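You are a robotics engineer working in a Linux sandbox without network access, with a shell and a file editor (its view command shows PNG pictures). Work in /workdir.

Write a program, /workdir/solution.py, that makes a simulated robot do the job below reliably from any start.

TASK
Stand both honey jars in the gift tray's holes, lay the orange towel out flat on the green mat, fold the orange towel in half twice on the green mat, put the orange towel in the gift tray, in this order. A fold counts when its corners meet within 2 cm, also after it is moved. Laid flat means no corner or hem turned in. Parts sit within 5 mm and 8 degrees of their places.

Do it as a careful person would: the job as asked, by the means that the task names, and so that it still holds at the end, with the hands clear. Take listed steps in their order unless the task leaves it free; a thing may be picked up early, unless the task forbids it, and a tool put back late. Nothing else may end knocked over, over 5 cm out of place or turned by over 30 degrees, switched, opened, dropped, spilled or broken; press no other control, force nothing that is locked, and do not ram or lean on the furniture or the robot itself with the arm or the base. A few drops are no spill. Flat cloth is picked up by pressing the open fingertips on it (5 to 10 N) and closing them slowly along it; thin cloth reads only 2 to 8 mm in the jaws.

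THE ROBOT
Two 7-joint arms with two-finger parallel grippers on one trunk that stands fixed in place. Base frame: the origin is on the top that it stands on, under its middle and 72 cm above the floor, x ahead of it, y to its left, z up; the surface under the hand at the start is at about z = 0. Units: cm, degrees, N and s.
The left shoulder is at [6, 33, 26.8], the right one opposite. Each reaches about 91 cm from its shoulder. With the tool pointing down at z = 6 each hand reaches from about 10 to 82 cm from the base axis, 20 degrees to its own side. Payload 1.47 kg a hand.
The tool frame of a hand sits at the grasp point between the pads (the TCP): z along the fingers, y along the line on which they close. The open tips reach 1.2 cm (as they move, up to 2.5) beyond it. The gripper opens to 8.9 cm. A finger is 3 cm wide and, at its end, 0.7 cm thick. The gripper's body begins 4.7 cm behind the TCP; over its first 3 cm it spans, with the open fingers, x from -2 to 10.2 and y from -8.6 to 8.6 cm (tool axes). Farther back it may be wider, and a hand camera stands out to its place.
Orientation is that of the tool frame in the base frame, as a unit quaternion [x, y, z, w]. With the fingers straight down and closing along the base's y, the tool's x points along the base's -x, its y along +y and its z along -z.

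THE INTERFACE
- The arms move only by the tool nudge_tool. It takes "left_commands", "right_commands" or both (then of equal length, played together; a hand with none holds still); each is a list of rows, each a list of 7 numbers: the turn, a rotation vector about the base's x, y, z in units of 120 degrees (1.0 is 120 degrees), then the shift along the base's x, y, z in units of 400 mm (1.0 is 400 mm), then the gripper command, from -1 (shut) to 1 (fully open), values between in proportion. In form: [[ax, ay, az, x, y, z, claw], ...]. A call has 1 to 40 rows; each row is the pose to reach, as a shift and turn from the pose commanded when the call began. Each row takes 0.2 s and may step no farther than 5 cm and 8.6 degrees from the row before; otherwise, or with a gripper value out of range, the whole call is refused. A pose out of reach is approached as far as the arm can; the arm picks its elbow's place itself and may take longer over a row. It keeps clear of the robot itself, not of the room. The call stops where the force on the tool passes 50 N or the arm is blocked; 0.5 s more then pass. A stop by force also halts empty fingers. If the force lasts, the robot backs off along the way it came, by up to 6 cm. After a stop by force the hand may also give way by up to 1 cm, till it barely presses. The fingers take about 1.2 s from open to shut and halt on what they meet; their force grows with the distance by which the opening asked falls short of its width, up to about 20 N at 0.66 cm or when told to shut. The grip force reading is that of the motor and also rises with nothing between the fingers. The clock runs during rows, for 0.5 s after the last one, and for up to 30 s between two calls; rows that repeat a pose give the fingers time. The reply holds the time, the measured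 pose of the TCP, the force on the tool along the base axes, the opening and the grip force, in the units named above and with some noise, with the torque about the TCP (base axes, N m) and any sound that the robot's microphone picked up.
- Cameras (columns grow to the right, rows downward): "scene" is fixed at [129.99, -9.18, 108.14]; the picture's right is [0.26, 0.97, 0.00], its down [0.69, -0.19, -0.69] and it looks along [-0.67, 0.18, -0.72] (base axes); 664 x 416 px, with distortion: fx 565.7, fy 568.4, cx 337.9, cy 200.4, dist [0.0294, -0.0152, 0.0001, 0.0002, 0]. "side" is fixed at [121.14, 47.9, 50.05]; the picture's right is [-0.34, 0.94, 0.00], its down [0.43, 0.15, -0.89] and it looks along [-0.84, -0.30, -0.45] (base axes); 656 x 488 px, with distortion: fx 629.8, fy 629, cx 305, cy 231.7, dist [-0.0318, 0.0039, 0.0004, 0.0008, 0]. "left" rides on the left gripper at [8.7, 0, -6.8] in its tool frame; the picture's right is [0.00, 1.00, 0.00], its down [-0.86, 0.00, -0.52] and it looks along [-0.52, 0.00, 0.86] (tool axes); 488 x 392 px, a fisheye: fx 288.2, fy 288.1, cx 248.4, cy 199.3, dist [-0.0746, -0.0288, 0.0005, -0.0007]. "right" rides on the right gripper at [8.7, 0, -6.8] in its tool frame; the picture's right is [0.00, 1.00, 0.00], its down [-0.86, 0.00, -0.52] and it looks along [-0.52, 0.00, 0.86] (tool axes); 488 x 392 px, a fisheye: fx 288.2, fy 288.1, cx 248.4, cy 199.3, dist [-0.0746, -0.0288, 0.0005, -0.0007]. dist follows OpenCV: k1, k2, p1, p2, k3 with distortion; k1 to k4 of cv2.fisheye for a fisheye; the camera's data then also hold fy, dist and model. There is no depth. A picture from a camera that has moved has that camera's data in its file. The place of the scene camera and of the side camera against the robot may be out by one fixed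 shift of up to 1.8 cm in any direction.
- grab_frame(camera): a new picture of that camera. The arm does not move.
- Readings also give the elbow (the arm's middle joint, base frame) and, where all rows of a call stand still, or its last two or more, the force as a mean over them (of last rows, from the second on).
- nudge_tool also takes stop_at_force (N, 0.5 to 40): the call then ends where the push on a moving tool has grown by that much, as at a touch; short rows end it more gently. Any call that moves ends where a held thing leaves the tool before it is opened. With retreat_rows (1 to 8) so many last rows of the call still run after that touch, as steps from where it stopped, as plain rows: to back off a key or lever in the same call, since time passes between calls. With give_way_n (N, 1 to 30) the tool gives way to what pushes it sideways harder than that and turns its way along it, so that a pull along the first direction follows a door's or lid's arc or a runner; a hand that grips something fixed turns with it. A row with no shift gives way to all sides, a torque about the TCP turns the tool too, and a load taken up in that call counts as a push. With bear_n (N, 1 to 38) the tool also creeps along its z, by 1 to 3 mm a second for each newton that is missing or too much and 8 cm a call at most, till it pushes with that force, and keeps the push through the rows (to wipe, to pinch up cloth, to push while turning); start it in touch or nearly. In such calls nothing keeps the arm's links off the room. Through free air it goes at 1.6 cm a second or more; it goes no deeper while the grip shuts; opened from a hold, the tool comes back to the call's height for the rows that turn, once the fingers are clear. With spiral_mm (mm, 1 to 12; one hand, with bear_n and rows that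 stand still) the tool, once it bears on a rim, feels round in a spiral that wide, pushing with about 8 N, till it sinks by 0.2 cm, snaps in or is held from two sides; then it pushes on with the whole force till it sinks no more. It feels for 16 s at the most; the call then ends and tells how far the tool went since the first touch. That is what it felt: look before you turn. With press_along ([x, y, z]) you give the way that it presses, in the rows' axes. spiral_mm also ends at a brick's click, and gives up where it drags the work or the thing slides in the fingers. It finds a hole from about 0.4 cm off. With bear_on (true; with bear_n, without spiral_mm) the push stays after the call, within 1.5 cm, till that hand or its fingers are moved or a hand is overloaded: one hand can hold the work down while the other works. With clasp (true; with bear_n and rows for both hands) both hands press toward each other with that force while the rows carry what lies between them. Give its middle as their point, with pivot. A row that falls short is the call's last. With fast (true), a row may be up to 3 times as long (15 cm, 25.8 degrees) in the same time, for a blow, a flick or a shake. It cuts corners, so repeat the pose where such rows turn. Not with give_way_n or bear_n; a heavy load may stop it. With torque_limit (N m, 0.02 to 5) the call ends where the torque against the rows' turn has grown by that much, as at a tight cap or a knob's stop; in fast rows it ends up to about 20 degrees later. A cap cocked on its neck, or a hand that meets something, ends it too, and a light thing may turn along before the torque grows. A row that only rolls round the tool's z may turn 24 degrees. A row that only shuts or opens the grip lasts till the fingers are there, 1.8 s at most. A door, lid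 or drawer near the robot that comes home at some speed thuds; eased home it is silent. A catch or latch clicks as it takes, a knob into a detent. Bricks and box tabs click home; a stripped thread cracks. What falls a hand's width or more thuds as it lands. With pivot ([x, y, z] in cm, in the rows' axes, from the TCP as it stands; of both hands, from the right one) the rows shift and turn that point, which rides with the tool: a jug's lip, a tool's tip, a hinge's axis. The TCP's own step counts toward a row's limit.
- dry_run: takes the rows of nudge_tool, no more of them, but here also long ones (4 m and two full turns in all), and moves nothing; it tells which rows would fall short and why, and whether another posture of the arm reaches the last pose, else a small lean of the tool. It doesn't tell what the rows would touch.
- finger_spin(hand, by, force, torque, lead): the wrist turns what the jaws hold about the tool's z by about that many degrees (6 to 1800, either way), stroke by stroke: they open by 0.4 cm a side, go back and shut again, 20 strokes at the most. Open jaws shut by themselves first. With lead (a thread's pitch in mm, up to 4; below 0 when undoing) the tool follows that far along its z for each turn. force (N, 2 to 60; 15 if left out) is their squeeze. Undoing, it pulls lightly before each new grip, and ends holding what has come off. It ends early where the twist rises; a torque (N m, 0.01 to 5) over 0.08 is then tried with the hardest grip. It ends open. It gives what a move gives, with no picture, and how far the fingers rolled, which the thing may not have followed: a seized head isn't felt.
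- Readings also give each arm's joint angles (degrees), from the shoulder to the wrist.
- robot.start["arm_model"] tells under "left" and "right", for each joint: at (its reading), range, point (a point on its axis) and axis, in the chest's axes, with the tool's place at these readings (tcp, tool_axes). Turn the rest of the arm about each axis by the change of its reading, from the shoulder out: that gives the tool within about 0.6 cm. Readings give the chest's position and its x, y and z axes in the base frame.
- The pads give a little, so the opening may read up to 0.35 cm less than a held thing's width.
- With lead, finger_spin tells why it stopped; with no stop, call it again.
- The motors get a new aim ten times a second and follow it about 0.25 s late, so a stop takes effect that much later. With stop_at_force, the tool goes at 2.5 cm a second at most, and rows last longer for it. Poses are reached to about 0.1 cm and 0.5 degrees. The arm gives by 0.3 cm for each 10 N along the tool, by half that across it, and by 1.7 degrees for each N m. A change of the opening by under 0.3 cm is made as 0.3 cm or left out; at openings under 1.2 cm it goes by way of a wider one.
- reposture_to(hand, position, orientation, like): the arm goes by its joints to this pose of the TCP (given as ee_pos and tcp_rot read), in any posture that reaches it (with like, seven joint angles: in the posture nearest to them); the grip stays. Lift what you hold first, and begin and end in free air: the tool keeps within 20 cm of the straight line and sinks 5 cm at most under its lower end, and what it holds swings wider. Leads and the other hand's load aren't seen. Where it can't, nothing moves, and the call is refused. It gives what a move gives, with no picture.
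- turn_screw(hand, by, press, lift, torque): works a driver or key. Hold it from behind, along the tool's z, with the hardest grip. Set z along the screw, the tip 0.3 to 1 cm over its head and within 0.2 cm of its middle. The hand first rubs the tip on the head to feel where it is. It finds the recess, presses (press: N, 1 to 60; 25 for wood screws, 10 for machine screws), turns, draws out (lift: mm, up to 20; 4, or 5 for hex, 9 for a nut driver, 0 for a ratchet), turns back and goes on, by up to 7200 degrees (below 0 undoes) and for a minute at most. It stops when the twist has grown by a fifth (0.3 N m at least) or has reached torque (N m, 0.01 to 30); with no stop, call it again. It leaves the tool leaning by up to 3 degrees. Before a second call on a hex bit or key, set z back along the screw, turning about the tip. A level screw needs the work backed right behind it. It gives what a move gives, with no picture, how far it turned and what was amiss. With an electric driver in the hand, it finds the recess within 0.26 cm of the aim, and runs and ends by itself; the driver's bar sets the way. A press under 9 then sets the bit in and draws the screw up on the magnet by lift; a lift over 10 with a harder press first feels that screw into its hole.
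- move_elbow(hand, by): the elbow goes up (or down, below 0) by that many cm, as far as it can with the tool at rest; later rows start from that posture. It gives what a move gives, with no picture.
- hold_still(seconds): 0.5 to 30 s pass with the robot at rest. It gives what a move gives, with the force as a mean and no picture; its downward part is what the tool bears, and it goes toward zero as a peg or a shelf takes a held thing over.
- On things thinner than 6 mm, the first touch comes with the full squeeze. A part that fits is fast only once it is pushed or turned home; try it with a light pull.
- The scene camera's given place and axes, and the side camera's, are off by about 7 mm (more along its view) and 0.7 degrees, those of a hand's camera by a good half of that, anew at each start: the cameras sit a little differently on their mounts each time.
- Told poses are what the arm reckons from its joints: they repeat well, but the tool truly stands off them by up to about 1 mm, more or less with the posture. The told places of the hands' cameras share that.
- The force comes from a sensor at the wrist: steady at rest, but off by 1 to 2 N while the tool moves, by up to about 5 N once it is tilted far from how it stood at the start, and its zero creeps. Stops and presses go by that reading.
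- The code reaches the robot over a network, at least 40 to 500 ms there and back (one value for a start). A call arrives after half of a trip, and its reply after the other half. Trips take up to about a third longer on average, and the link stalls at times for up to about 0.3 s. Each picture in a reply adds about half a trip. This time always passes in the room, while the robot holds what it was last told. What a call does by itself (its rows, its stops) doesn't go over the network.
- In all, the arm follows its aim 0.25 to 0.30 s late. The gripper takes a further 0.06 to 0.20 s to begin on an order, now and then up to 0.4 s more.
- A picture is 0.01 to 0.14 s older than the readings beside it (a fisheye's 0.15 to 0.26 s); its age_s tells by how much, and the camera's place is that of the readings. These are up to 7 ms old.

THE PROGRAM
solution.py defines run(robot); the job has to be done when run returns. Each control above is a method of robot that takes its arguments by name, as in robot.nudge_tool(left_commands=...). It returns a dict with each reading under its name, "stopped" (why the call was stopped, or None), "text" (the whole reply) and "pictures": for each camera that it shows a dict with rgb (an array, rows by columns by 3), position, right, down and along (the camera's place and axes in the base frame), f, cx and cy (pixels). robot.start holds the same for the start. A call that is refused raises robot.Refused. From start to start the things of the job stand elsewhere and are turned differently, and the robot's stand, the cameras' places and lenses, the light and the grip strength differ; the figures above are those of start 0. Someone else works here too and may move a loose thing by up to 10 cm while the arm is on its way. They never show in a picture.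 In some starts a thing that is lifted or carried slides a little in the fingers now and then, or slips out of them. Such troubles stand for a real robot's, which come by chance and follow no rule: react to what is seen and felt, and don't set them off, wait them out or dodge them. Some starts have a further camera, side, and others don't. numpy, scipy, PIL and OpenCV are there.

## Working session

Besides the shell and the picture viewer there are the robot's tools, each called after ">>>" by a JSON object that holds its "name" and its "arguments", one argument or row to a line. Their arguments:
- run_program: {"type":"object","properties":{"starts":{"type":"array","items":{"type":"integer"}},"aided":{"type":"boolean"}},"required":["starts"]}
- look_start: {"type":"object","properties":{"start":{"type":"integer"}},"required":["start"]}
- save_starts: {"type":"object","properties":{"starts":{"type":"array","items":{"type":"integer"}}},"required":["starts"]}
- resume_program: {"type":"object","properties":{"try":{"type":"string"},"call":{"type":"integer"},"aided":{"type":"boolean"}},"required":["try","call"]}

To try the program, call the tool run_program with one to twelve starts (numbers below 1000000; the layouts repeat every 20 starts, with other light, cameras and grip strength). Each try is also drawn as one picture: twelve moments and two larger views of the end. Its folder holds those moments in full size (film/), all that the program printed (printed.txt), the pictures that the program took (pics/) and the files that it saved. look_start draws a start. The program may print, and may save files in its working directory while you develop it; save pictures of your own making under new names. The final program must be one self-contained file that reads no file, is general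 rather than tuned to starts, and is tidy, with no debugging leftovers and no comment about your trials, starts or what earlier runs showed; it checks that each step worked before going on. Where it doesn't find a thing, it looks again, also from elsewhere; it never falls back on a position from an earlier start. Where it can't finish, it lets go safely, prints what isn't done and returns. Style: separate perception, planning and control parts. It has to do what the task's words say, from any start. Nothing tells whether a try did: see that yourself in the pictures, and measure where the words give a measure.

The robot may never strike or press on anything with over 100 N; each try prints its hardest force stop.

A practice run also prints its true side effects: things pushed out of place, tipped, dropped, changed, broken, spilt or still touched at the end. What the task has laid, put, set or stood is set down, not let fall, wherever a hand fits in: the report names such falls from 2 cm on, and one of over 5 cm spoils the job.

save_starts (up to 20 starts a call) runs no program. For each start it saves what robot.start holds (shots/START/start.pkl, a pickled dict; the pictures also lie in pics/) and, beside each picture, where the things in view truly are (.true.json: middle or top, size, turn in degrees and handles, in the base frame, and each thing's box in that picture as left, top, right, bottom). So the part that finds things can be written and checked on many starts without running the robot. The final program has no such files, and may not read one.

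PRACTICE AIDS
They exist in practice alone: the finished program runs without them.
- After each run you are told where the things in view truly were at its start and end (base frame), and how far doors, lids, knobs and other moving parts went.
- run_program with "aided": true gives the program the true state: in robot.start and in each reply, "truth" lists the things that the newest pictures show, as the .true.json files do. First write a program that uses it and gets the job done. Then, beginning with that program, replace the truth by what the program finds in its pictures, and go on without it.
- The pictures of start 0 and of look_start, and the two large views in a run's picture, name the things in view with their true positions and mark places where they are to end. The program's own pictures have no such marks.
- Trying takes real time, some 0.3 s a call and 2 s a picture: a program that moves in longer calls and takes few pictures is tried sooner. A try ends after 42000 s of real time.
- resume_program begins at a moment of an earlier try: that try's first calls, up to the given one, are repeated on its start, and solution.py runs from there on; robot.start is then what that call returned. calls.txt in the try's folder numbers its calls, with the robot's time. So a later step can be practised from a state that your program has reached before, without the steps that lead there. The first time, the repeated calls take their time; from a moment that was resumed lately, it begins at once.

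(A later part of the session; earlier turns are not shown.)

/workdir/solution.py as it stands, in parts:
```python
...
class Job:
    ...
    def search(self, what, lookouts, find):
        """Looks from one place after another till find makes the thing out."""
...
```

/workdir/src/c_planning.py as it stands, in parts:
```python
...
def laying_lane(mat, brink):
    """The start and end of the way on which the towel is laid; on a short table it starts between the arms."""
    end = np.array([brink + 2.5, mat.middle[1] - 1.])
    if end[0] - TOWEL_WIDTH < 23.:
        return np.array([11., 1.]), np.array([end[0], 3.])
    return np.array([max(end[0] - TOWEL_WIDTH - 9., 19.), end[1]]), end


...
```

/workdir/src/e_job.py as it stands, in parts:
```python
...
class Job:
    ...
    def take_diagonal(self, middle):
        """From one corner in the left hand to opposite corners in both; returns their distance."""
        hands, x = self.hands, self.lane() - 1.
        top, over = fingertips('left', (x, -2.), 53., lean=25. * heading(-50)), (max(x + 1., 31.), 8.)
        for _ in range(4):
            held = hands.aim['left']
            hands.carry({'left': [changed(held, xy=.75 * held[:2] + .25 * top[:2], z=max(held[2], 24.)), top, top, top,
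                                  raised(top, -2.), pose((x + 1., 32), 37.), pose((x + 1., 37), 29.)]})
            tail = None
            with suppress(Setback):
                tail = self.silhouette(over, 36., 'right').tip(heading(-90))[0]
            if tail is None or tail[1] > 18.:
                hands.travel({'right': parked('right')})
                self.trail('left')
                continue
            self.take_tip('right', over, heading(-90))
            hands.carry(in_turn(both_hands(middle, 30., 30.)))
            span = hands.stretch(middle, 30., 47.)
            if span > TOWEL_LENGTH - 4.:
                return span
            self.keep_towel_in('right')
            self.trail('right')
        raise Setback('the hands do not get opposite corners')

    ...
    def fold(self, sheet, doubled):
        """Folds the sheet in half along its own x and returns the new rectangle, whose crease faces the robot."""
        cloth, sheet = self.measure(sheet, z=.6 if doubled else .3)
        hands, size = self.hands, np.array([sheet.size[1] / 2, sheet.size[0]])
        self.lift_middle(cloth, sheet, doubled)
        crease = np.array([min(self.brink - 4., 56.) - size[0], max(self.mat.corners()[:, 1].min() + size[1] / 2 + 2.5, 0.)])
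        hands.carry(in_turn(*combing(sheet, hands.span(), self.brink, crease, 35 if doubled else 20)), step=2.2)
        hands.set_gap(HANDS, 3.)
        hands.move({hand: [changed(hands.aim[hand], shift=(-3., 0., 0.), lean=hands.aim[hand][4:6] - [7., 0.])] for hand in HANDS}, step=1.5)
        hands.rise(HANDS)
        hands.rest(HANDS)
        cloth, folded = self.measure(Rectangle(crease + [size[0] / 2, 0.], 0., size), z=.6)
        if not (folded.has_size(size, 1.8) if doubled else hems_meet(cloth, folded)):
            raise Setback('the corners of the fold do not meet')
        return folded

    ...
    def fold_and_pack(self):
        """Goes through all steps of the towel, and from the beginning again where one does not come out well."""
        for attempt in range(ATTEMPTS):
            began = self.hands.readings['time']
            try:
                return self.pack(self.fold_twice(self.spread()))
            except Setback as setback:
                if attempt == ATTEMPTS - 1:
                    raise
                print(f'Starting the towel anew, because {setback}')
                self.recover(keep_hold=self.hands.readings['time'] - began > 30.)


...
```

```bash
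cd /workdir; cat dev/trace.py; cat dev/ed.py
```

```text
# ---- development tracing
import functools, os, time, traceback
LOG=open('log.txt','w'); DEPTH=[0]; CUR={}
np.set_printoptions(precision=1,suppress=True,linewidth=250)
def log(*a): print('%6.1f'%CUR['A'].readings['time'],' '*DEPTH[0],*a,file=LOG,flush=True)
def things():
    T=CUR['A'].readings.get('truth') or []
    return T['things'] if isinstance(T,dict) else T
def tw():
    t=[t for t in things() if 'towel' in t['name']]
    return t[0] if t else None
def tws():
    t=tw()
    if not t: return ''
    c=np.array(t['own_corners']); d=lambda i,j:round(float(np.linalg.norm(c[i]-c[j])),1)
    return 'C%s o%.2f top%.1f d%s'.replace('d%s','d%s m'+str(t['centre'][:2]).replace(' ',''))%(str(c.tolist()).replace(' ',''),t['lies_open'],t['top_z'],str([d(0,1),d(1,2),d(2,3),d(3,0),d(0,2),d(1,3)]).replace(' ',''))
def hs():
    L=CUR['A'].readings
    return ' '.join('%s%s w%.2f'%(h[0],str(np.round(L[h+'_ee_pos'],1).tolist()).replace(' ',''),L[h+'_grip_width']) for h in HANDS)
def fmt(r):
    if isinstance(r,Rectangle): return 'R(%s %.1f %s %.1f)'%(r.middle,r.turn,r.size,r.skew)
    if isinstance(r,(float,np.floating)): return '%.2f'%r
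    if isinstance(r,(tuple,list)): return ' '.join(fmt(x) for x in r)
    if isinstance(r,np.ndarray): return str(r)
    return '' if r is None or not isinstance(r,(str,int,bool,np.bool_)) else str(r)
def trace(cls,name,state=True):
    f=getattr(cls,name)
    @functools.wraps(f)
    def g(*a,**k):
        DEPTH[0]+=1
        try: r=f(*a,**k)
        except Setback as e:
            DEPTH[0]-=1
            if not getattr(e,'told',0): log('!!',name,str(e)[:200],hs(),tws()); e.told=1
            raise
        DEPTH[0]-=1
        log(name,fmt(r),*((hs(),tws()) if state else ()))
        return r
    setattr(cls,name,g)
_init=Arms.__init__
def init(s,robot): CUR['A']=s; CUR['n']=0; _init(s,robot)
Arms.__init__=init
_follow=Arms.follow
def follow(s,ways,*a,**k):
    r=_follow(s,ways,*a,**k)
    if r and 'stop_at_force' not in k: log('   stop:',r[:110],hs(),'goal',*[w[-1] for w in ways.values()],*[np.round(s.readings[h+'_joint angles']).astype(int) for h in ways])
    return r
Arms.follow=follow
for n in ('gather','stretch','let_go','stroke','take_jar','seat_jar'): trace(Hands,n)
for n in ('rectangle','flaw','sides','shortfall'): trace(Silhouette,n,False)
trace(Silhouette,'tip')
for n in ('survey','locate_tray','locate_heap','loose_jars','fill_hole','move_jar','take_long_hem','trail','stroke_out','right_jar'): trace(Job,n,False)
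for n in ('spread','take_near_hem','smooth_corners','lift_middle','fold','pack','take_spine','fold_twice','press_out','unbend_corners','lay_corner_down','square_up','keep_towel_in','free_hands'): trace(Job,n)
import json
DATA=open('data.jsonl','w')
def rec(tag,**k):
    t=tw(); A=CUR['A']
    d=dict(tag=tag,t=A.readings['time'],cycle=CUR.get('cycle'),C=t and t['own_corners'],open=t and t['lies_open'],top=t and t['top_z'],
           tips={h:np.round(A.tips(h),2).tolist() for h in HANDS},w={h:A.width(h) for h in HANDS},**k)
    print(json.dumps(d,default=lambda o:[*np.round(o.middle,2),round(o.turn,2),*np.round(o.size,2),round(o.skew,2)] if isinstance(o,Rectangle) else np.round(o,3).tolist()),file=DATA,flush=True)
def after(cls,name,fn):
    f=getattr(cls,name)
    def g(*a,**k):
        r=f(*a,**k); fn(r,*a,**k); return r
    setattr(cls,name,g)
after(Hands,'gather',lambda r,*a,**k: rec('gather'))
after(Hands,'carry',lambda r,*a,**k: rec('carry'))
after(Silhouette,'rectangle',lambda r,s,size: rec('rect',R=r,flaw=Silhouette.flaw.__wrapped__(s,r),size=size,miss=[s.missing(c) for c in r.corners()],pic=CUR.get('pic')))
for n in ('spread','fold','pack'): after(Job,n,lambda r,*a,n=n,**k: rec(n,R=r))
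_sb=stripe_bearing
def stripe_bearing(*a): r=_sb(*a); log('stripes','%.0f'%r); return r
after(Job,'survey',lambda r,J: log('brink',J.brink-J.mat.middle[0]))
def jars(): return [t for t in things() if 'jar' in t['name']]
S=int(os.getcwd().split('start')[-1]) if 'start' in os.getcwd() else 0
after(Silhouette,'sides',lambda r,s,sheet,end: rec('sides',sides=r,R=sheet,end=end,pic=CUR.get('pic')))
after(Job,'lift_middle',lambda r,*a: rec('lift',ok=bool(r)))
import pickle
KEEP='/workdir/keep/'+os.path.basename(os.getcwd())
_jinit=Job.__init__
def jinit(s,r): CUR['J']=s; os.makedirs(KEEP,exist_ok=True); _jinit(s,r)
Job.__init__=jinit
def keep(r,H,hand):
    J=CUR.get('J')
    if not J or J.mat is None: return
    CUR['pt']=max(round(H.readings['time'],1),CUR.get('pt',0)+.1); CUR['pic']=n='%s/%06.1f'%(KEEP,CUR['pt']); cv2.imwrite(n+'.jpg',r['rgb'][:,:,::-1],[1,97,cv2.IMWRITE_JPEG_SAMPLING_FACTOR,cv2.IMWRITE_JPEG_SAMPLING_FACTOR_444])
    pickle.dump(dict(cam={k:v for k,v in r.items() if k!='rgb'},hand=hand,mounts=J.mounts,mat=vars(J.mat),tray=J.tray and vars(J.tray),brink=J.brink,aim=H.aim,call=CUR['n'],truth=things()),open(n+'.pkl','wb'))
after(Hands,'snapshot',keep)
after(Arms,'call',lambda *a,**k: CUR.update(n=CUR['n']+1))
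_run=run
def run(robot):
    try: _run(robot)
    except Exception: traceback.print_exc(file=LOG); LOG.flush(); raise
    log('END',hs(),tws(),'cpu',round(time.process_time()))

_rep=Arms.reposture
def rep(s,h,g): log('reposture',h,np.round(s.readings[h+'_joint angles']).astype(int)); _rep(s,h,g)
Arms.reposture=rep
_fj=fit_jar
def fit_jar(v,*a):
    r=_fj(v,*a)
    if len(v)>1: log('lying',fmt(r),[(t['centre'],t['tilt']) for t in jars() if np.linalg.norm(a[0]-t['centre'][:2])<12])
    return r

_ch=corner_height
def corner_height(*a): r=_ch(*a); log('height','%.2f'%r,tws()); return r
_ub=unbending
def unbending(*a): log('unbending',a[2],*a[3:]); return _ub(*a)
_fo=finger_offset
def finger_offset(v,t,*a): r=_fo(v,t,*a); log('offset %.2f tips %.2f %.2f %.2f'%(r,*t)); return r
after(Job,'reach_exactly',lambda r,J,G,c,a: log('exact',*['%.2f'%((J.hands.tips(h)[:2]-G[h][:2])@a) for h in HANDS],'aim',*['%.2f'%((J.hands.aim[h][:2]-G[h][:2])@a) for h in HANDS],tws()))
def sub(path,old,new,cnt=1):
    s=open(path).read(); assert s.count(old)>=1,(path,old[:60]); open(path,'w').write(s.replace(old,new,cnt))
def cut(path,a,b,new):
    s=open(path).read(); i=s.index(a); j=s.index(b,i) if b else len(s); open(path,'w').write(s[:i]+new+s[j:])
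A,B,C,D,E='src/a_head.py','src/b_perception.py','src/c_planning.py','src/d_control.py','src/e_job.py'
```

```bash
cd /workdir; for r in 141 144 146; do for d in runs/${r}_start*; do echo -n "${d#runs/}: "; sed 's/Starting the towel anew, because //; s/the towel //; s/the corners of the //; s/the hands do not //' $d/printed.txt | cut -c1-28 | tr '\n' '|'; tail -1 $d/log.txt | cut -c1-7; done; done; cat dev/dg.py
```

```text
141_start203:  655.5 
141_start204: 1905.8 
141_start206: Not done, because dev limit:|1369.6 
141_start208: 1057.7 
141_start210: Not done, because dev limit:|1545.3 
141_start212: Not done, because dev limit:|1388.7 
141_start215: 1037.6 
141_start218:  776.4 
141_start227: Not done, because dev limit:|1539.1 
141_start229:  854.6 
141_start236: 1177.7 
141_start237: Not done, because dev limit:|1483.7 
144_start241:  679.4 
144_start242: does not come up evenly|get opposite corners|does not lie flat|fell short|fell short|does not lie flat|Not done, because dev limit:|1564.8 
144_start244:  876.6 
144_start246: did not open out| 766.6 
144_start247:  668.9 
144_start248: folds do not meet|the fingers are empty|folds do not meet|does not come up evenly|Not done, because dev limit:|1752.8 
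144_start249:  725.5 
144_start250:  717.7 
144_start252:  662.4 
144_start253: does not come up evenly|folds do not meet|hold a long hem|the fingers are empty|the fingers are empty|does not lie flat|Not done, because dev limit:|1726.0 
144_start256:  590.2 
144_start257: did not open out|hold a long hem|does not lie flat|does not come up evenly|did not open out|is not where it should be|Not done, because dev limit:|1531.9 
146_start280: did not open out|is out of shape|is out of shape|Not done, because dev limit:| 776.0 
146_start281: the fingers are empty|1050.4 
146_start283:  895.5 
146_start287: did not open out|is not where it should be|Not done, because dev limit:| 690.0 
146_start289: did not open out|does not come up evenly|Not done, because dev limit:| 733.6 
146_start291: is out of shape|does not come up evenly|Not done, because dev limit:| 893.1 
146_start296: hold a long hem|is not where it should be| 950.2 
146_start297:  855.5 
146_start299: hold a long hem|get opposite corners|Not done, because dev limit:| 676.0 
146_start307: hold a long hem|is out of shape|fold do not meet|Not done, because dev limit:| 852.0 
146_start316: did not open out| 886.2 
146_start317: did not open out|does not come up evenly|Not done, because dev limit:| 857.8 
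"""dg.py RUN [starts] : one line per start"""
import sys,re,glob,json,numpy as np
for f in sorted(glob.glob(f'/workdir/runs/{sys.argv[1]}_start*/log.txt')):
    s=f.split('start')[1].split('/')[0]
    if sys.argv[2:] and s not in sys.argv[2:]: continue
    out=[s]; DD=[json.loads(l) for l in open(f.replace('log.txt','data.jsonl'))]
    for l in open(f):
        w=l.split()
        if len(w)<2: continue
        ws='/'.join(x[1:4] for x in re.findall(r' w(-?[\d.]+)',l))
        if w[1]=='trail': out.append('tr')
        elif w[1]=='stretch': out.append('S%.0f'%float(w[2]))
        elif w[1]=='take_near_hem': out.append('FLIP%.0f(%s)'%(float(w[2]),ws))
        elif w[1]=='stroke_out': out.append('i')
        elif w[1]=='smooth_corners':
            d=[d for d in DD if d['tag']=='rect' and d['t']<=float(w[0])+.1][-1]
            out.append('[%s f%.1f m%s]@%s'%('FLAT' if ' True ' in l else 'NF %.0fx%.0f'%tuple(d['R'][3:5]),d['flaw'],','.join('%.1f'%m for m in d['miss']),w[0][:-2]))
        elif w[1] in('fold','fold_twice','pack'): out.append(w[1].upper())
        elif w[1]=='!!': out.append('E' if w[2]=='gather' else '!!%s:%s@%s'%(w[2],re.sub(r'stopped in row \d+ |;.*','',' '.join(w[3:]).split(' l[')[0])[-42:],w[0][:-2]))
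        elif w[1]=='note': out.append('\n   ')
    print(*out)
```

```bash
cd /workdir; python3 dev/dg.py 141 204 206 210 212 227 237; python3 dev/dg.py 144 242 248 253 257; python3 dev/dg.py 146 280 287 289 291 299 307 317
```

```text
204 tr !!take_long_hem:(left hand): the held thing left the tool@161 
    tr S47 S37 i FOLD !!fold:the towel does not come up evenly@623 
    tr tr S47 S38 i FOLD FOLD FOLD_TWICE !!pack:the corners of the folds do not meet@1248 
    tr S40 E E S34 i FOLD FOLD FOLD_TWICE PACK
206 tr S45 S29 !!take_long_hem:the hands do not hold a long hem@287 
    S47 E E S37 i i i i i !!spread:the towel does not lie flat@589 
    S38 tr !!stretch:the fingers are empty@769 
    tr S39 tr S47 S36 !!spread:the towel did not open out@1031 
    tr tr S38 tr S44 S34 !!spread:the towel did not open out@1338
210 !!take_jar:the fingers met something beside the jar@57 tr S47 S37 i i i !!spread:the towel does not lie flat@453 
    S47 S40 i i FOLD FOLD !!fold_twice:the corners of the folds do not meet@1054 
    tr tr tr S47 S38 i i FOLD !!fold:the corners of the fold do not meet@1539
212 tr S47 S37 i i FOLD !!fold:the towel does not come up evenly@553 
    tr tr tr tr !!take_long_hem:the hands do not get opposite corners@779 
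    S46 S35 i !!spread:the towel does not lie flat@926 
    S47 S40 i i i FOLD !!fold:the towel does not come up evenly@1377
227 !!take_jar:the jar is not in the fingers@110 tr S44 S35 i i FOLD !!fold:the towel does not come up evenly@773 
    tr tr S47 S38 !!spread:the towel does not lie flat@1068 
    S42 S38 !!spread:the towel does not lie flat@1247 
    tr S42 S38 i i !!spread:the towel does not lie flat@1533
237 tr S45 S35 !!spread:the towel does not lie flat@349 
    tr S45 !!take_long_hem:the fingers are empty@545 
    tr S41 !!take_long_hem:the fingers are empty@676 
    tr S42 E S34 i i !!spread:the towel does not lie flat@985 
    S47 S39 i !!spread:the towel does not lie flat@1193 
    S47 S35 i i !!spread:the towel does not lie flat@1477
242 !!take_jar:the jar is not in the fingers@70 E tr S47 S36 FOLD !!lift_middle:the towel does not come up evenly@596 
    tr tr tr tr !!take_long_hem:the hands do not get opposite corners@848 
    S44 S38 i i i !!spread:the towel does not lie flat@1130 
    !!take_long_hem:fell short@1174 
    !!take_long_hem:fell short@1181 
    tr S41 E S37 i i i i !!spread:the towel does not lie flat@1556
248 tr S47 S40 i FOLD FOLD !!fold_twice:the corners of the folds do not meet@629 
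    tr tr E E tr !!take_long_hem:the fingers are empty@900 
    S45 S33 i i FOLD FOLD FOLD_TWICE !!pack:the corners of the folds do not meet@1371 
    tr S47 S38 i FOLD !!lift_middle:the towel does not come up evenly@1739
253 tr S47 S40 i FOLD !!lift_middle:the towel does not come up evenly@423 
    tr tr S47 E S35 i i FOLD FOLD !!fold_twice:the corners of the folds do not meet@1059 
    tr S47 S24 !!take_long_hem:the hands do not hold a long hem@1230 
    S46 !!stretch:the fingers are empty@1321 
    tr S41 S37 !!spread:the fingers are empty@1448 
    tr S42 S36 i i !!spread:the towel does not lie flat@1719
257 tr S47 S38 !!spread:the towel did not open out@287 
    tr S42 S30 !!take_long_hem:the hands do not hold a long hem@446 
    S47 S35 i i i !!spread:the towel does not lie flat@692 
    S47 E S35 i i FOLD !!lift_middle:the towel does not come up evenly@1106 
    tr tr S47 S36 !!spread:the towel did not open out@1354 
    tr S40 S36 !!spread:the towel is not where it should be@1500
280 tr S47 S34 !!spread:the towel did not open out@261 
    tr tr tr S43 E S35 !!smooth_corners:the towel is out of shape@558 
    tr S43 S32 !!smooth_corners:the towel is out of shape@768
287 !!take_jar:the jar is not in the fingers@97 tr tr S47 S37 [FLAT f1.0 m0.8,0.3,1.1,1.2]@428 S34 FLIP34(.25/.17) !!spread:the towel did not open out@510 
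    tr S46 S38 !!spread:the towel is not where it should be@657
289 !!take_jar:the jar is not in the fingers@58 tr S45 S35 !!spread:the towel did not open out@316 
    tr S35 tr S45 S35 i [FLAT f0.5 m0.2,0.4,0.5,0.1]@597 FOLD !!lift_middle:the towel does not come up evenly@705
291 !!move_jar:(left hand): the held thing left the tool@60 !!take_jar:the jar is not in the fingers@118 tr S43 S34 !!smooth_corners:the towel is out of shape@429 
    tr tr S44 S34 i i [FLAT f0.7 m0.0,0.4,0.7,0.0]@743 FOLD !!lift_middle:the towel does not come up evenly@865
299 tr S33 tr S45 S42 !!take_long_hem:the hands do not hold a long hem@329 
    tr S39 tr tr tr S36 tr !!take_long_hem:the hands do not get opposite corners@648
307 tr E S47 S42 !!take_long_hem:the hands do not hold a long hem@326 
    S46 S36 !!smooth_corners:the towel is out of shape@476 
    S47 S36 i [FLAT f0.9 m1.1,0.3,1.5,0.2]@683 FOLD !!fold:the corners of the fold do not meet@843
317 tr E E S46 S38 !!spread:the towel did not open out@335 
    tr tr S44 S37 i [NF 31x43 f1.4 m1.9,0.4,1.1,0.3]@594 S37 FLIP37(.20/.32) [FLAT f0.5 m0.1,0.4,0.7,0.7]@710 FOLD !!lift_middle:the towel does not come up evenly@829 !!free_hands:efused: row 1 steps farther than a row can@857
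```

```bash
cd /workdir; tail -22 runs/146_start317/log.txt | cut -c1-330; cat dev/t44.py; cat dev/t46.py
```

```text
 774.6    unbending [39.3 -8.5]
 791.0    stroke  l[37.8,21.4,8.4] w4.81 r[37.6,-6.8,8.3] w4.81 C[[39.8,23.3,0.1],[38.3,-7.3,0.6],[39.5,-8.6,0.6],[39.8,23.1,0.3]] o0.51 top1.6 d[30.6,1.8,31.7,0.3,31.9,30.4] m[29.3,7.4]
 791.0   unbend_corners  l[37.8,21.4,8.4] w4.81 r[37.6,-6.8,8.3] w4.81 C[[39.8,23.3,0.1],[38.3,-7.3,0.6],[39.5,-8.6,0.6],[39.8,23.1,0.3]] o0.51 top1.6 d[30.6,1.8,31.7,0.3,31.9,30.4] m[29.3,7.4]
 795.5    rectangle R([29.   7.4] -0.5 [21.4 31.6] 0.2)
 805.0     offset 0.05 tips 19.84 7.42 0.94
 805.0     offset 0.00 tips 38.06 7.31 0.94
 806.8     exact -0.08 0.08 aim -0.05 -0.00 C[[39.8,23.3,0.1],[38.3,-7.3,0.6],[39.5,-8.6,0.6],[39.8,23.1,0.3]] o0.51 top1.6 d[30.6,1.8,31.7,0.3,31.9,30.4] m[29.3,7.4]
 822.1     gather  l[19.8,7.4,4.4] w0.36 r[38.1,7.3,4.2] w0.29 C[[39.9,21.3,0.1],[38.3,-5.6,0.6],[39.6,-6.6,0.4],[39.9,21.1,0.3]] o0.45 top3.8 d[27.0,1.7,27.7,0.3,27.9,26.7] m[29.4,7.3]
 829.0     let_go  l[20.0,7.3,9.2] w3.96 r[38.3,7.6,7.8] w0.29 C[[39.6,20.9,0.1],[39.0,-5.4,1.0],[40.8,-4.8,0.1],[39.8,20.1,0.2]] o0.43 top6.7 d[26.3,2.1,24.9,0.8,25.7,25.5] m[29.7,7.1]
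 829.0    !! lift_middle the towel does not come up evenly l[20.0,7.3,9.2] w3.96 r[38.3,7.6,7.8] w0.29 C[[39.6,20.9,0.1],[39.0,-5.4,1.0],[40.8,-4.8,0.1],[39.8,20.1,0.2]] o0.43 top6.7 d[26.3,2.1,24.9,0.8,25.7,25.5] m[29.7,7.1]
 833.4    let_go  l[20.1,7.2,15.1] w5.96 r[38.3,7.6,7.8] w0.29 C[[39.6,20.9,0.1],[39.0,-5.4,1.0],[40.8,-4.8,0.1],[39.8,20.1,0.2]] o0.43 top6.7 d[26.3,2.1,24.9,0.8,25.7,25.5] m[29.7,7.1]
 835.1       stop: fell short l[22.0,8.6,18.4] w6.97 r[38.3,7.6,7.8] w0.29 goal [ 31.   51.1  28.  180.    0.    0.    8.9] [ 36 -36  19 154  13  60  46]
 837.5       stop: fell short l[22.0,8.6,18.4] w8.84 r[38.3,7.6,7.8] w0.29 goal [ 22.    8.6  24.  180.2   0.   -0.3   8.9] [ 36 -36  19 154  13  60  46]
 838.6       stop: fell short l[22.0,8.6,18.4] w8.84 r[38.3,7.6,7.8] w0.29 goal [ 31.   51.1  28.  180.    0.    0.    8.9] [ 36 -36  19 154  13  60  46]
 840.6       stop: fell short l[22.0,8.6,18.4] w8.84 r[38.3,7.6,7.8] w0.29 goal [ 22.    8.6  24.  180.2   0.   -0.3   8.9] [ 36 -36  19 154  13  60  46]
 841.8       stop: fell short l[22.0,8.6,18.4] w8.84 r[38.3,7.6,7.8] w0.29 goal [ 31.   51.1  28.  180.    0.    0.    8.9] [ 36 -36  19 154  13  60  46]
 841.8   keep_towel_in  l[22.0,8.6,18.4] w8.84 r[38.3,7.6,7.8] w0.29 C[[39.6,20.9,0.1],[39.0,-5.4,1.0],[40.8,-4.8,0.1],[39.8,20.1,0.2]] o0.43 top6.7 d[26.3,2.1,24.9,0.8,25.7,25.5] m[29.7,7.1]
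 843.9      stop: stopped in row 7 (left hand): the force on the tool passed its limit at 72 N (the readings are from after the  l[21.9,7.5,21.1] w8.84 r[35.8,6.2,19.8] w0.29 goal [ 22.9   7.5   8.5 179.7   0.    0.    0. ] [ 31   8  22 112  -1  62  56]
 855.3   let_go  l[21.9,7.4,21.2] w8.87 r[35.7,6.1,9.2] w4.00 C[[40.0,20.2,0.1],[39.1,-6.8,0.9],[37.8,8.1,0.7],[37.3,7.2,0.6]] o0.39 top6.5 d[27.0,15.0,1.0,13.3,12.3,14.1] m[30.5,5.2]
 857.8   let_go  l[21.9,7.4,21.2] w8.87 r[35.8,6.2,15.2] w7.00 C[[40.0,20.2,0.1],[39.1,-6.8,0.9],[37.8,8.1,0.7],[37.3,7.2,0.6]] o0.39 top6.5 d[27.0,15.0,1.0,13.3,12.3,14.1] m[30.5,5.2]
 857.8  !! free_hands nudge_tool was refused: row 1 steps farther than a row can; nothing moved l[21.9,7.4,21.2] w8.87 r[35.8,6.2,15.2] w7.00 C[[40.0,20.2,0.1],[39.1,-6.8,0.9],[37.8,8.1,0.7],[37.3,7.2,0.6]] o0.39 top6.5 d[27.0,15.0,1.0,13.3,12.3,14.1] m[30.5,5.2]
 857.8  END l[21.9,7.4,21.2] w8.87 r[35.8,6.2,15.2] w7.00 C[[40.0,20.2,0.1],[39.1,-6.8,0.9],[37.8,8.1,0.7],[37.3,7.2,0.6]] o0.39 top6.5 d[27.0,15.0,1.0,13.3,12.3,14.1] m[30.5,5.2] cpu 7
import sys,re,glob,json,numpy as np
np.set_printoptions(precision=0,suppress=True,linewidth=250)
rows=[]
for f in sorted(sum((glob.glob(f'/workdir/runs/{r}_start*/log.txt') for r in sys.argv[1:]),[])):
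    s=f.split('/')[3].replace('start',''); L=open(f).read().split('\n'); cyc=0; out=''; who='f'
    for i,l in enumerate(L):
        w=l.split()
        if len(w)<2: continue
        if w[1]=='note': cyc+=1; out=''
        if w[1]=='stripes': who='L' if float(w[2])>0 else 'R'
        if w[1]=='stretch':
            C=np.array(json.loads(re.search(r' C(\[\[.*?\]\])',l).group(1)))
            H=[np.array(json.loads(x))-[0,0,2.5] for x in re.findall(r' [lr](\[.*?\])',l)]
            d=[np.linalg.norm(C-h,axis=1) for h in H]; k=[x.argmin() for x in d]
            ws='/'.join(x[1:4] for x in re.findall(r' w(-?[\d.]+)',l))
            if H[0][2]>32 and set(k) in ({1,2},{0,3}):
                fm=lambda v:'(%3.0f%4.0f%4.0f)'%tuple(v)
                out='%s H%.0f %s tab %s %s free %s %s'%(who,float(w[2]),ws,fm(C[k[0]]-H[0]),fm((C[k[1]]-H[1])*[1,-1,1]),fm(C[k[0]^1]-H[0]),fm((C[k[1]^1]-H[1])*[1,-1,1])); who='f'
        if out and (w[1] in('smooth_corners','spread') or w[1]=='!!' and w[2]!='gather'):
            r=('FLAT' if ' False ' not in l else 'NF') if w[1]!='!!' else ' '.join(w[3:]).split(' l[')[0][-8:].replace('lie flat','NF')
            rows.append((r,out,s,cyc)); out=''
for r,out,s,c in sorted(rows): print(r,out,s[4:],c)
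import sys,re,glob,json,numpy as np
rows=[]
for f in sorted(sum((glob.glob(f'/workdir/runs/{r}_start*/log.txt') for r in sys.argv[1:]),[])):
    s=f.split('/')[3].replace('start',''); L=open(f).read().split('\n'); cyc=0; out=''; last=None
    DD=[json.loads(l) for l in open(f.replace('log.txt','data.jsonl'))]
    for i,l in enumerate(L):
        w=l.split()
        if len(w)<2: continue
        if w[1]=='note': cyc+=1; out=''
        if w[1]=='stretch':
            if out: out+=' H%.0f'%float(w[2])
            last=(float(w[0]),float(w[2]))
        if w[1]=='stripes':
            cs=[d for d in DD if d['tag']=='carry' and last[0]<d['t']<float(w[0])+4 and d['C']]
            out='D%.0f'%last[1]
            for d in (cs[0],cs[1],cs[-1]):
                C=np.array(d['C']); H=np.array([d['tips']['left'],d['tips']['right']]); k=np.linalg.norm(np.array(cs[0]['C'])-cs[0]['tips']['left'],axis=1).argmin(); m=H.mean(0)
                out+=' | '+' '.join('(%3.0f%4.0f%4.0f)'%tuple(C[j]-m) if d is cs[0] else '(%3.0f%4.0f)'%tuple(C[j]-m)[:2] for j in (k^1,k^3))
            out+=' s%3s'%w[2]
        if out and (w[1] in('smooth_corners','spread') or w[1]=='!!' and w[2]!='gather'):
            r=('FLAT' if ' False ' not in l else 'NF') if w[1]!='!!' else ' '.join(w[3:]).split(' l[')[0][-8:].replace('lie flat','NF')
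            rows.append((r,cyc,out,s)); out=''
for r,c,out,s in sorted(rows): print(r[:4].ljust(4),out,s[4:],c)
```

```bash
cd /workdir; ls /tmp | grep -i src; grep -n "def lift_middle" -A28 runs/141_start212/solution.py 2>/dev/null | head -60; ls runs/141_start212; for f in runs/14[146]_start*/log.txt; do python3 - $f <<'E'
import sys,re,json
L=open(sys.argv[1]).read().split('\n'); on=False
for l in L:
    w=l.split()
    if len(w)<2: continue
    if w[1]=='unbend_corners': on=True; d0=json.loads(re.search(r' d(\[.*?\])',l).group(1))
    if on and (w[1]=='gather' or w[1]=='!!'):
        d=json.loads(re.search(r' d(\[.*?\])',l).group(1))
        print(sys.argv[1][5:17],w[0],re.findall(r' w(-?[\d.]+)',l),'draw %.1f %.1f'%(d0[0]-d[0],d0[2]-d[2])); on=False
E
done
```

```text
src114
src116
src138
src141
src144
src_033
1440:    def lift_middle(self, sheet, doubled, inset):
1441-        """Pinches both ends of the sheet's middle line; tells whether all layers come up, and evenly."""
1442-        hands, (gap, force) = self.hands, (5.6, 11.) if doubled else (4., 7.)
1443-        try:
1444-            hands.pinch(both_hands(sheet.middle, sheet.size[0] - 2 * inset, 0., sheet.turn, 180. + sheet.turn, gap=gap), force)
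1445-            hands.rise(HANDS, 3.)
1446-            even = not doubled or is_even(
1447-                [towel_on_mat(View(hands.snapshot(hand), self.mounts[hand]), self.mat, self.brink).sides(sheet, end)
1448-                 for hand, end in zip(HANDS, (-1, 1))])
1449-        except Setback:
1450-            return False
1451-        return even and all((2.6 if doubled and hand == 'right' else 1.5) * ONE_LAYER < hands.width(hand) < .8 for hand in HANDS)
1452-
1453-    def smooth_middle(self, sheet):
1454-        """Draws a ridge along the sheet's middle line flat again, and returns the sheet's new rectangle."""
1455-        for count in range(4):
1456-            cloth, smoothed = self.measure(sheet)
1457-            slack, end = max((sheet.size[1] - cloth.sides(sheet, end).sum(), end) for end in (-1, 1))
1458-            if not .6 < slack < 9. or count == 3:
1459-                break
1460-            middle = sheet.place(max(end * (sheet.size[0] / 2 - 3.), 20. - sheet.middle[0]), 0.)
1461-            self.hands.rub(in_turn(*(both_hands(middle, span, 0., sheet.turn - 90., sheet.turn + 180.)
1462-                                     for span in (20., 21. + slack))), 3.)
1463-        if cloth.flaw(smoothed) > 1.4 or not smoothed.has_size(sheet.size, 1.2):
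1464-            raise Setback('the towel is out of shape')
1465-        return smoothed
1466-
1467-    def fold(self, sheet, doubled):
1468-        """Folds the sheet in half along its own x and returns the new rectangle, whose crease faces the robot."""
calls.txt
data.jsonl
film
film.png
log.txt
pics
printed.txt
solution.py
141_start203 477.1 ['0.40', '0.53'] draw 5.1 3.9
141_start204 503.3 ['0.36', '0.36'] draw 4.1 5.2
141_start204 995.8 ['0.40', '0.44'] draw 5.1 4.0
141_start204 1666.3 ['0.36', '0.44'] draw 4.9 4.2
141_start208 437.4 ['0.60', '0.28'] draw 4.7 4.1
141_start208 844.1 ['0.52', '0.48'] draw 4.9 3.8
141_start210 771.3 ['0.43', '0.24'] draw 3.1 3.6
141_start210 1510.9 ['0.41', '0.36'] draw 3.6 3.7
141_start212 428.1 ['0.43', '0.49'] draw 5.4 4.3
141_start212 1245.2 ['0.49', '0.59'] draw 3.4 3.5
141_start215 813.5 ['0.41', '0.44'] draw 4.1 5.3
141_start218 551.9 ['0.35', '0.59'] draw 4.4 4.3
141_start227 613.4 ['0.23', '0.44'] draw 5.0 3.9
141_start229 670.5 ['0.40', '0.44'] draw 3.9 5.0
141_start236 932.3 ['0.40', '0.60'] draw 3.6 3.3
144_start241 476.5 ['0.43', '0.49'] draw 5.2 4.2
144_start242 588.7 ['0.36', '1.21'] draw 5.1 3.8
144_start244 649.9 ['0.36', '0.43'] draw 5.1 4.1
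144_start246 569.5 ['0.36', '0.48'] draw 5.1 3.6
144_start247 499.4 ['0.43', '0.50'] draw 4.5 3.8
144_start248 440.1 ['0.43', '0.68'] draw 4.9 3.7
144_start248 1191.0 ['0.47', '0.56'] draw 5.3 5.3
144_start248 1732.4 ['0.47', '1.24'] draw 4.8 4.1
144_start249 547.4 ['0.47', '0.44'] draw 5.2 4.3
144_start250 511.4 ['0.40', '0.52'] draw 5.3 4.5
144_start252 495.8 ['0.39', '0.56'] draw 4.6 4.4
144_start253 416.1 ['0.39', '1.17'] draw 4.9 3.9
144_start253 877.1 ['0.36', '0.39'] draw 4.3 5.9
144_start256 405.3 ['0.44', '0.51'] draw 4.5 4.2
144_start257 1098.6 ['0.48', '0.29'] draw 5.2 5.9
146_start281 832.3 ['0.43', '0.43'] draw 4.1 5.2
146_start283 602.2 ['0.36', '0.48'] draw 5.0 3.9
146_start289 699.8 ['0.41', '0.32'] draw 3.7 3.3
146_start291 858.9 ['0.38', '0.28'] draw 3.8 3.8
146_start296 690.0 ['0.55', '0.43'] draw 5.4 4.3
146_start297 637.9 ['0.41', '0.48'] draw 5.1 3.9
146_start307 813.0 ['0.30', '0.33'] draw 4.0 4.7
146_start316 671.2 ['0.36', '0.48'] draw 5.1 4.0
146_start317 822.1 ['0.36', '0.29'] draw 3.6 4.0
```

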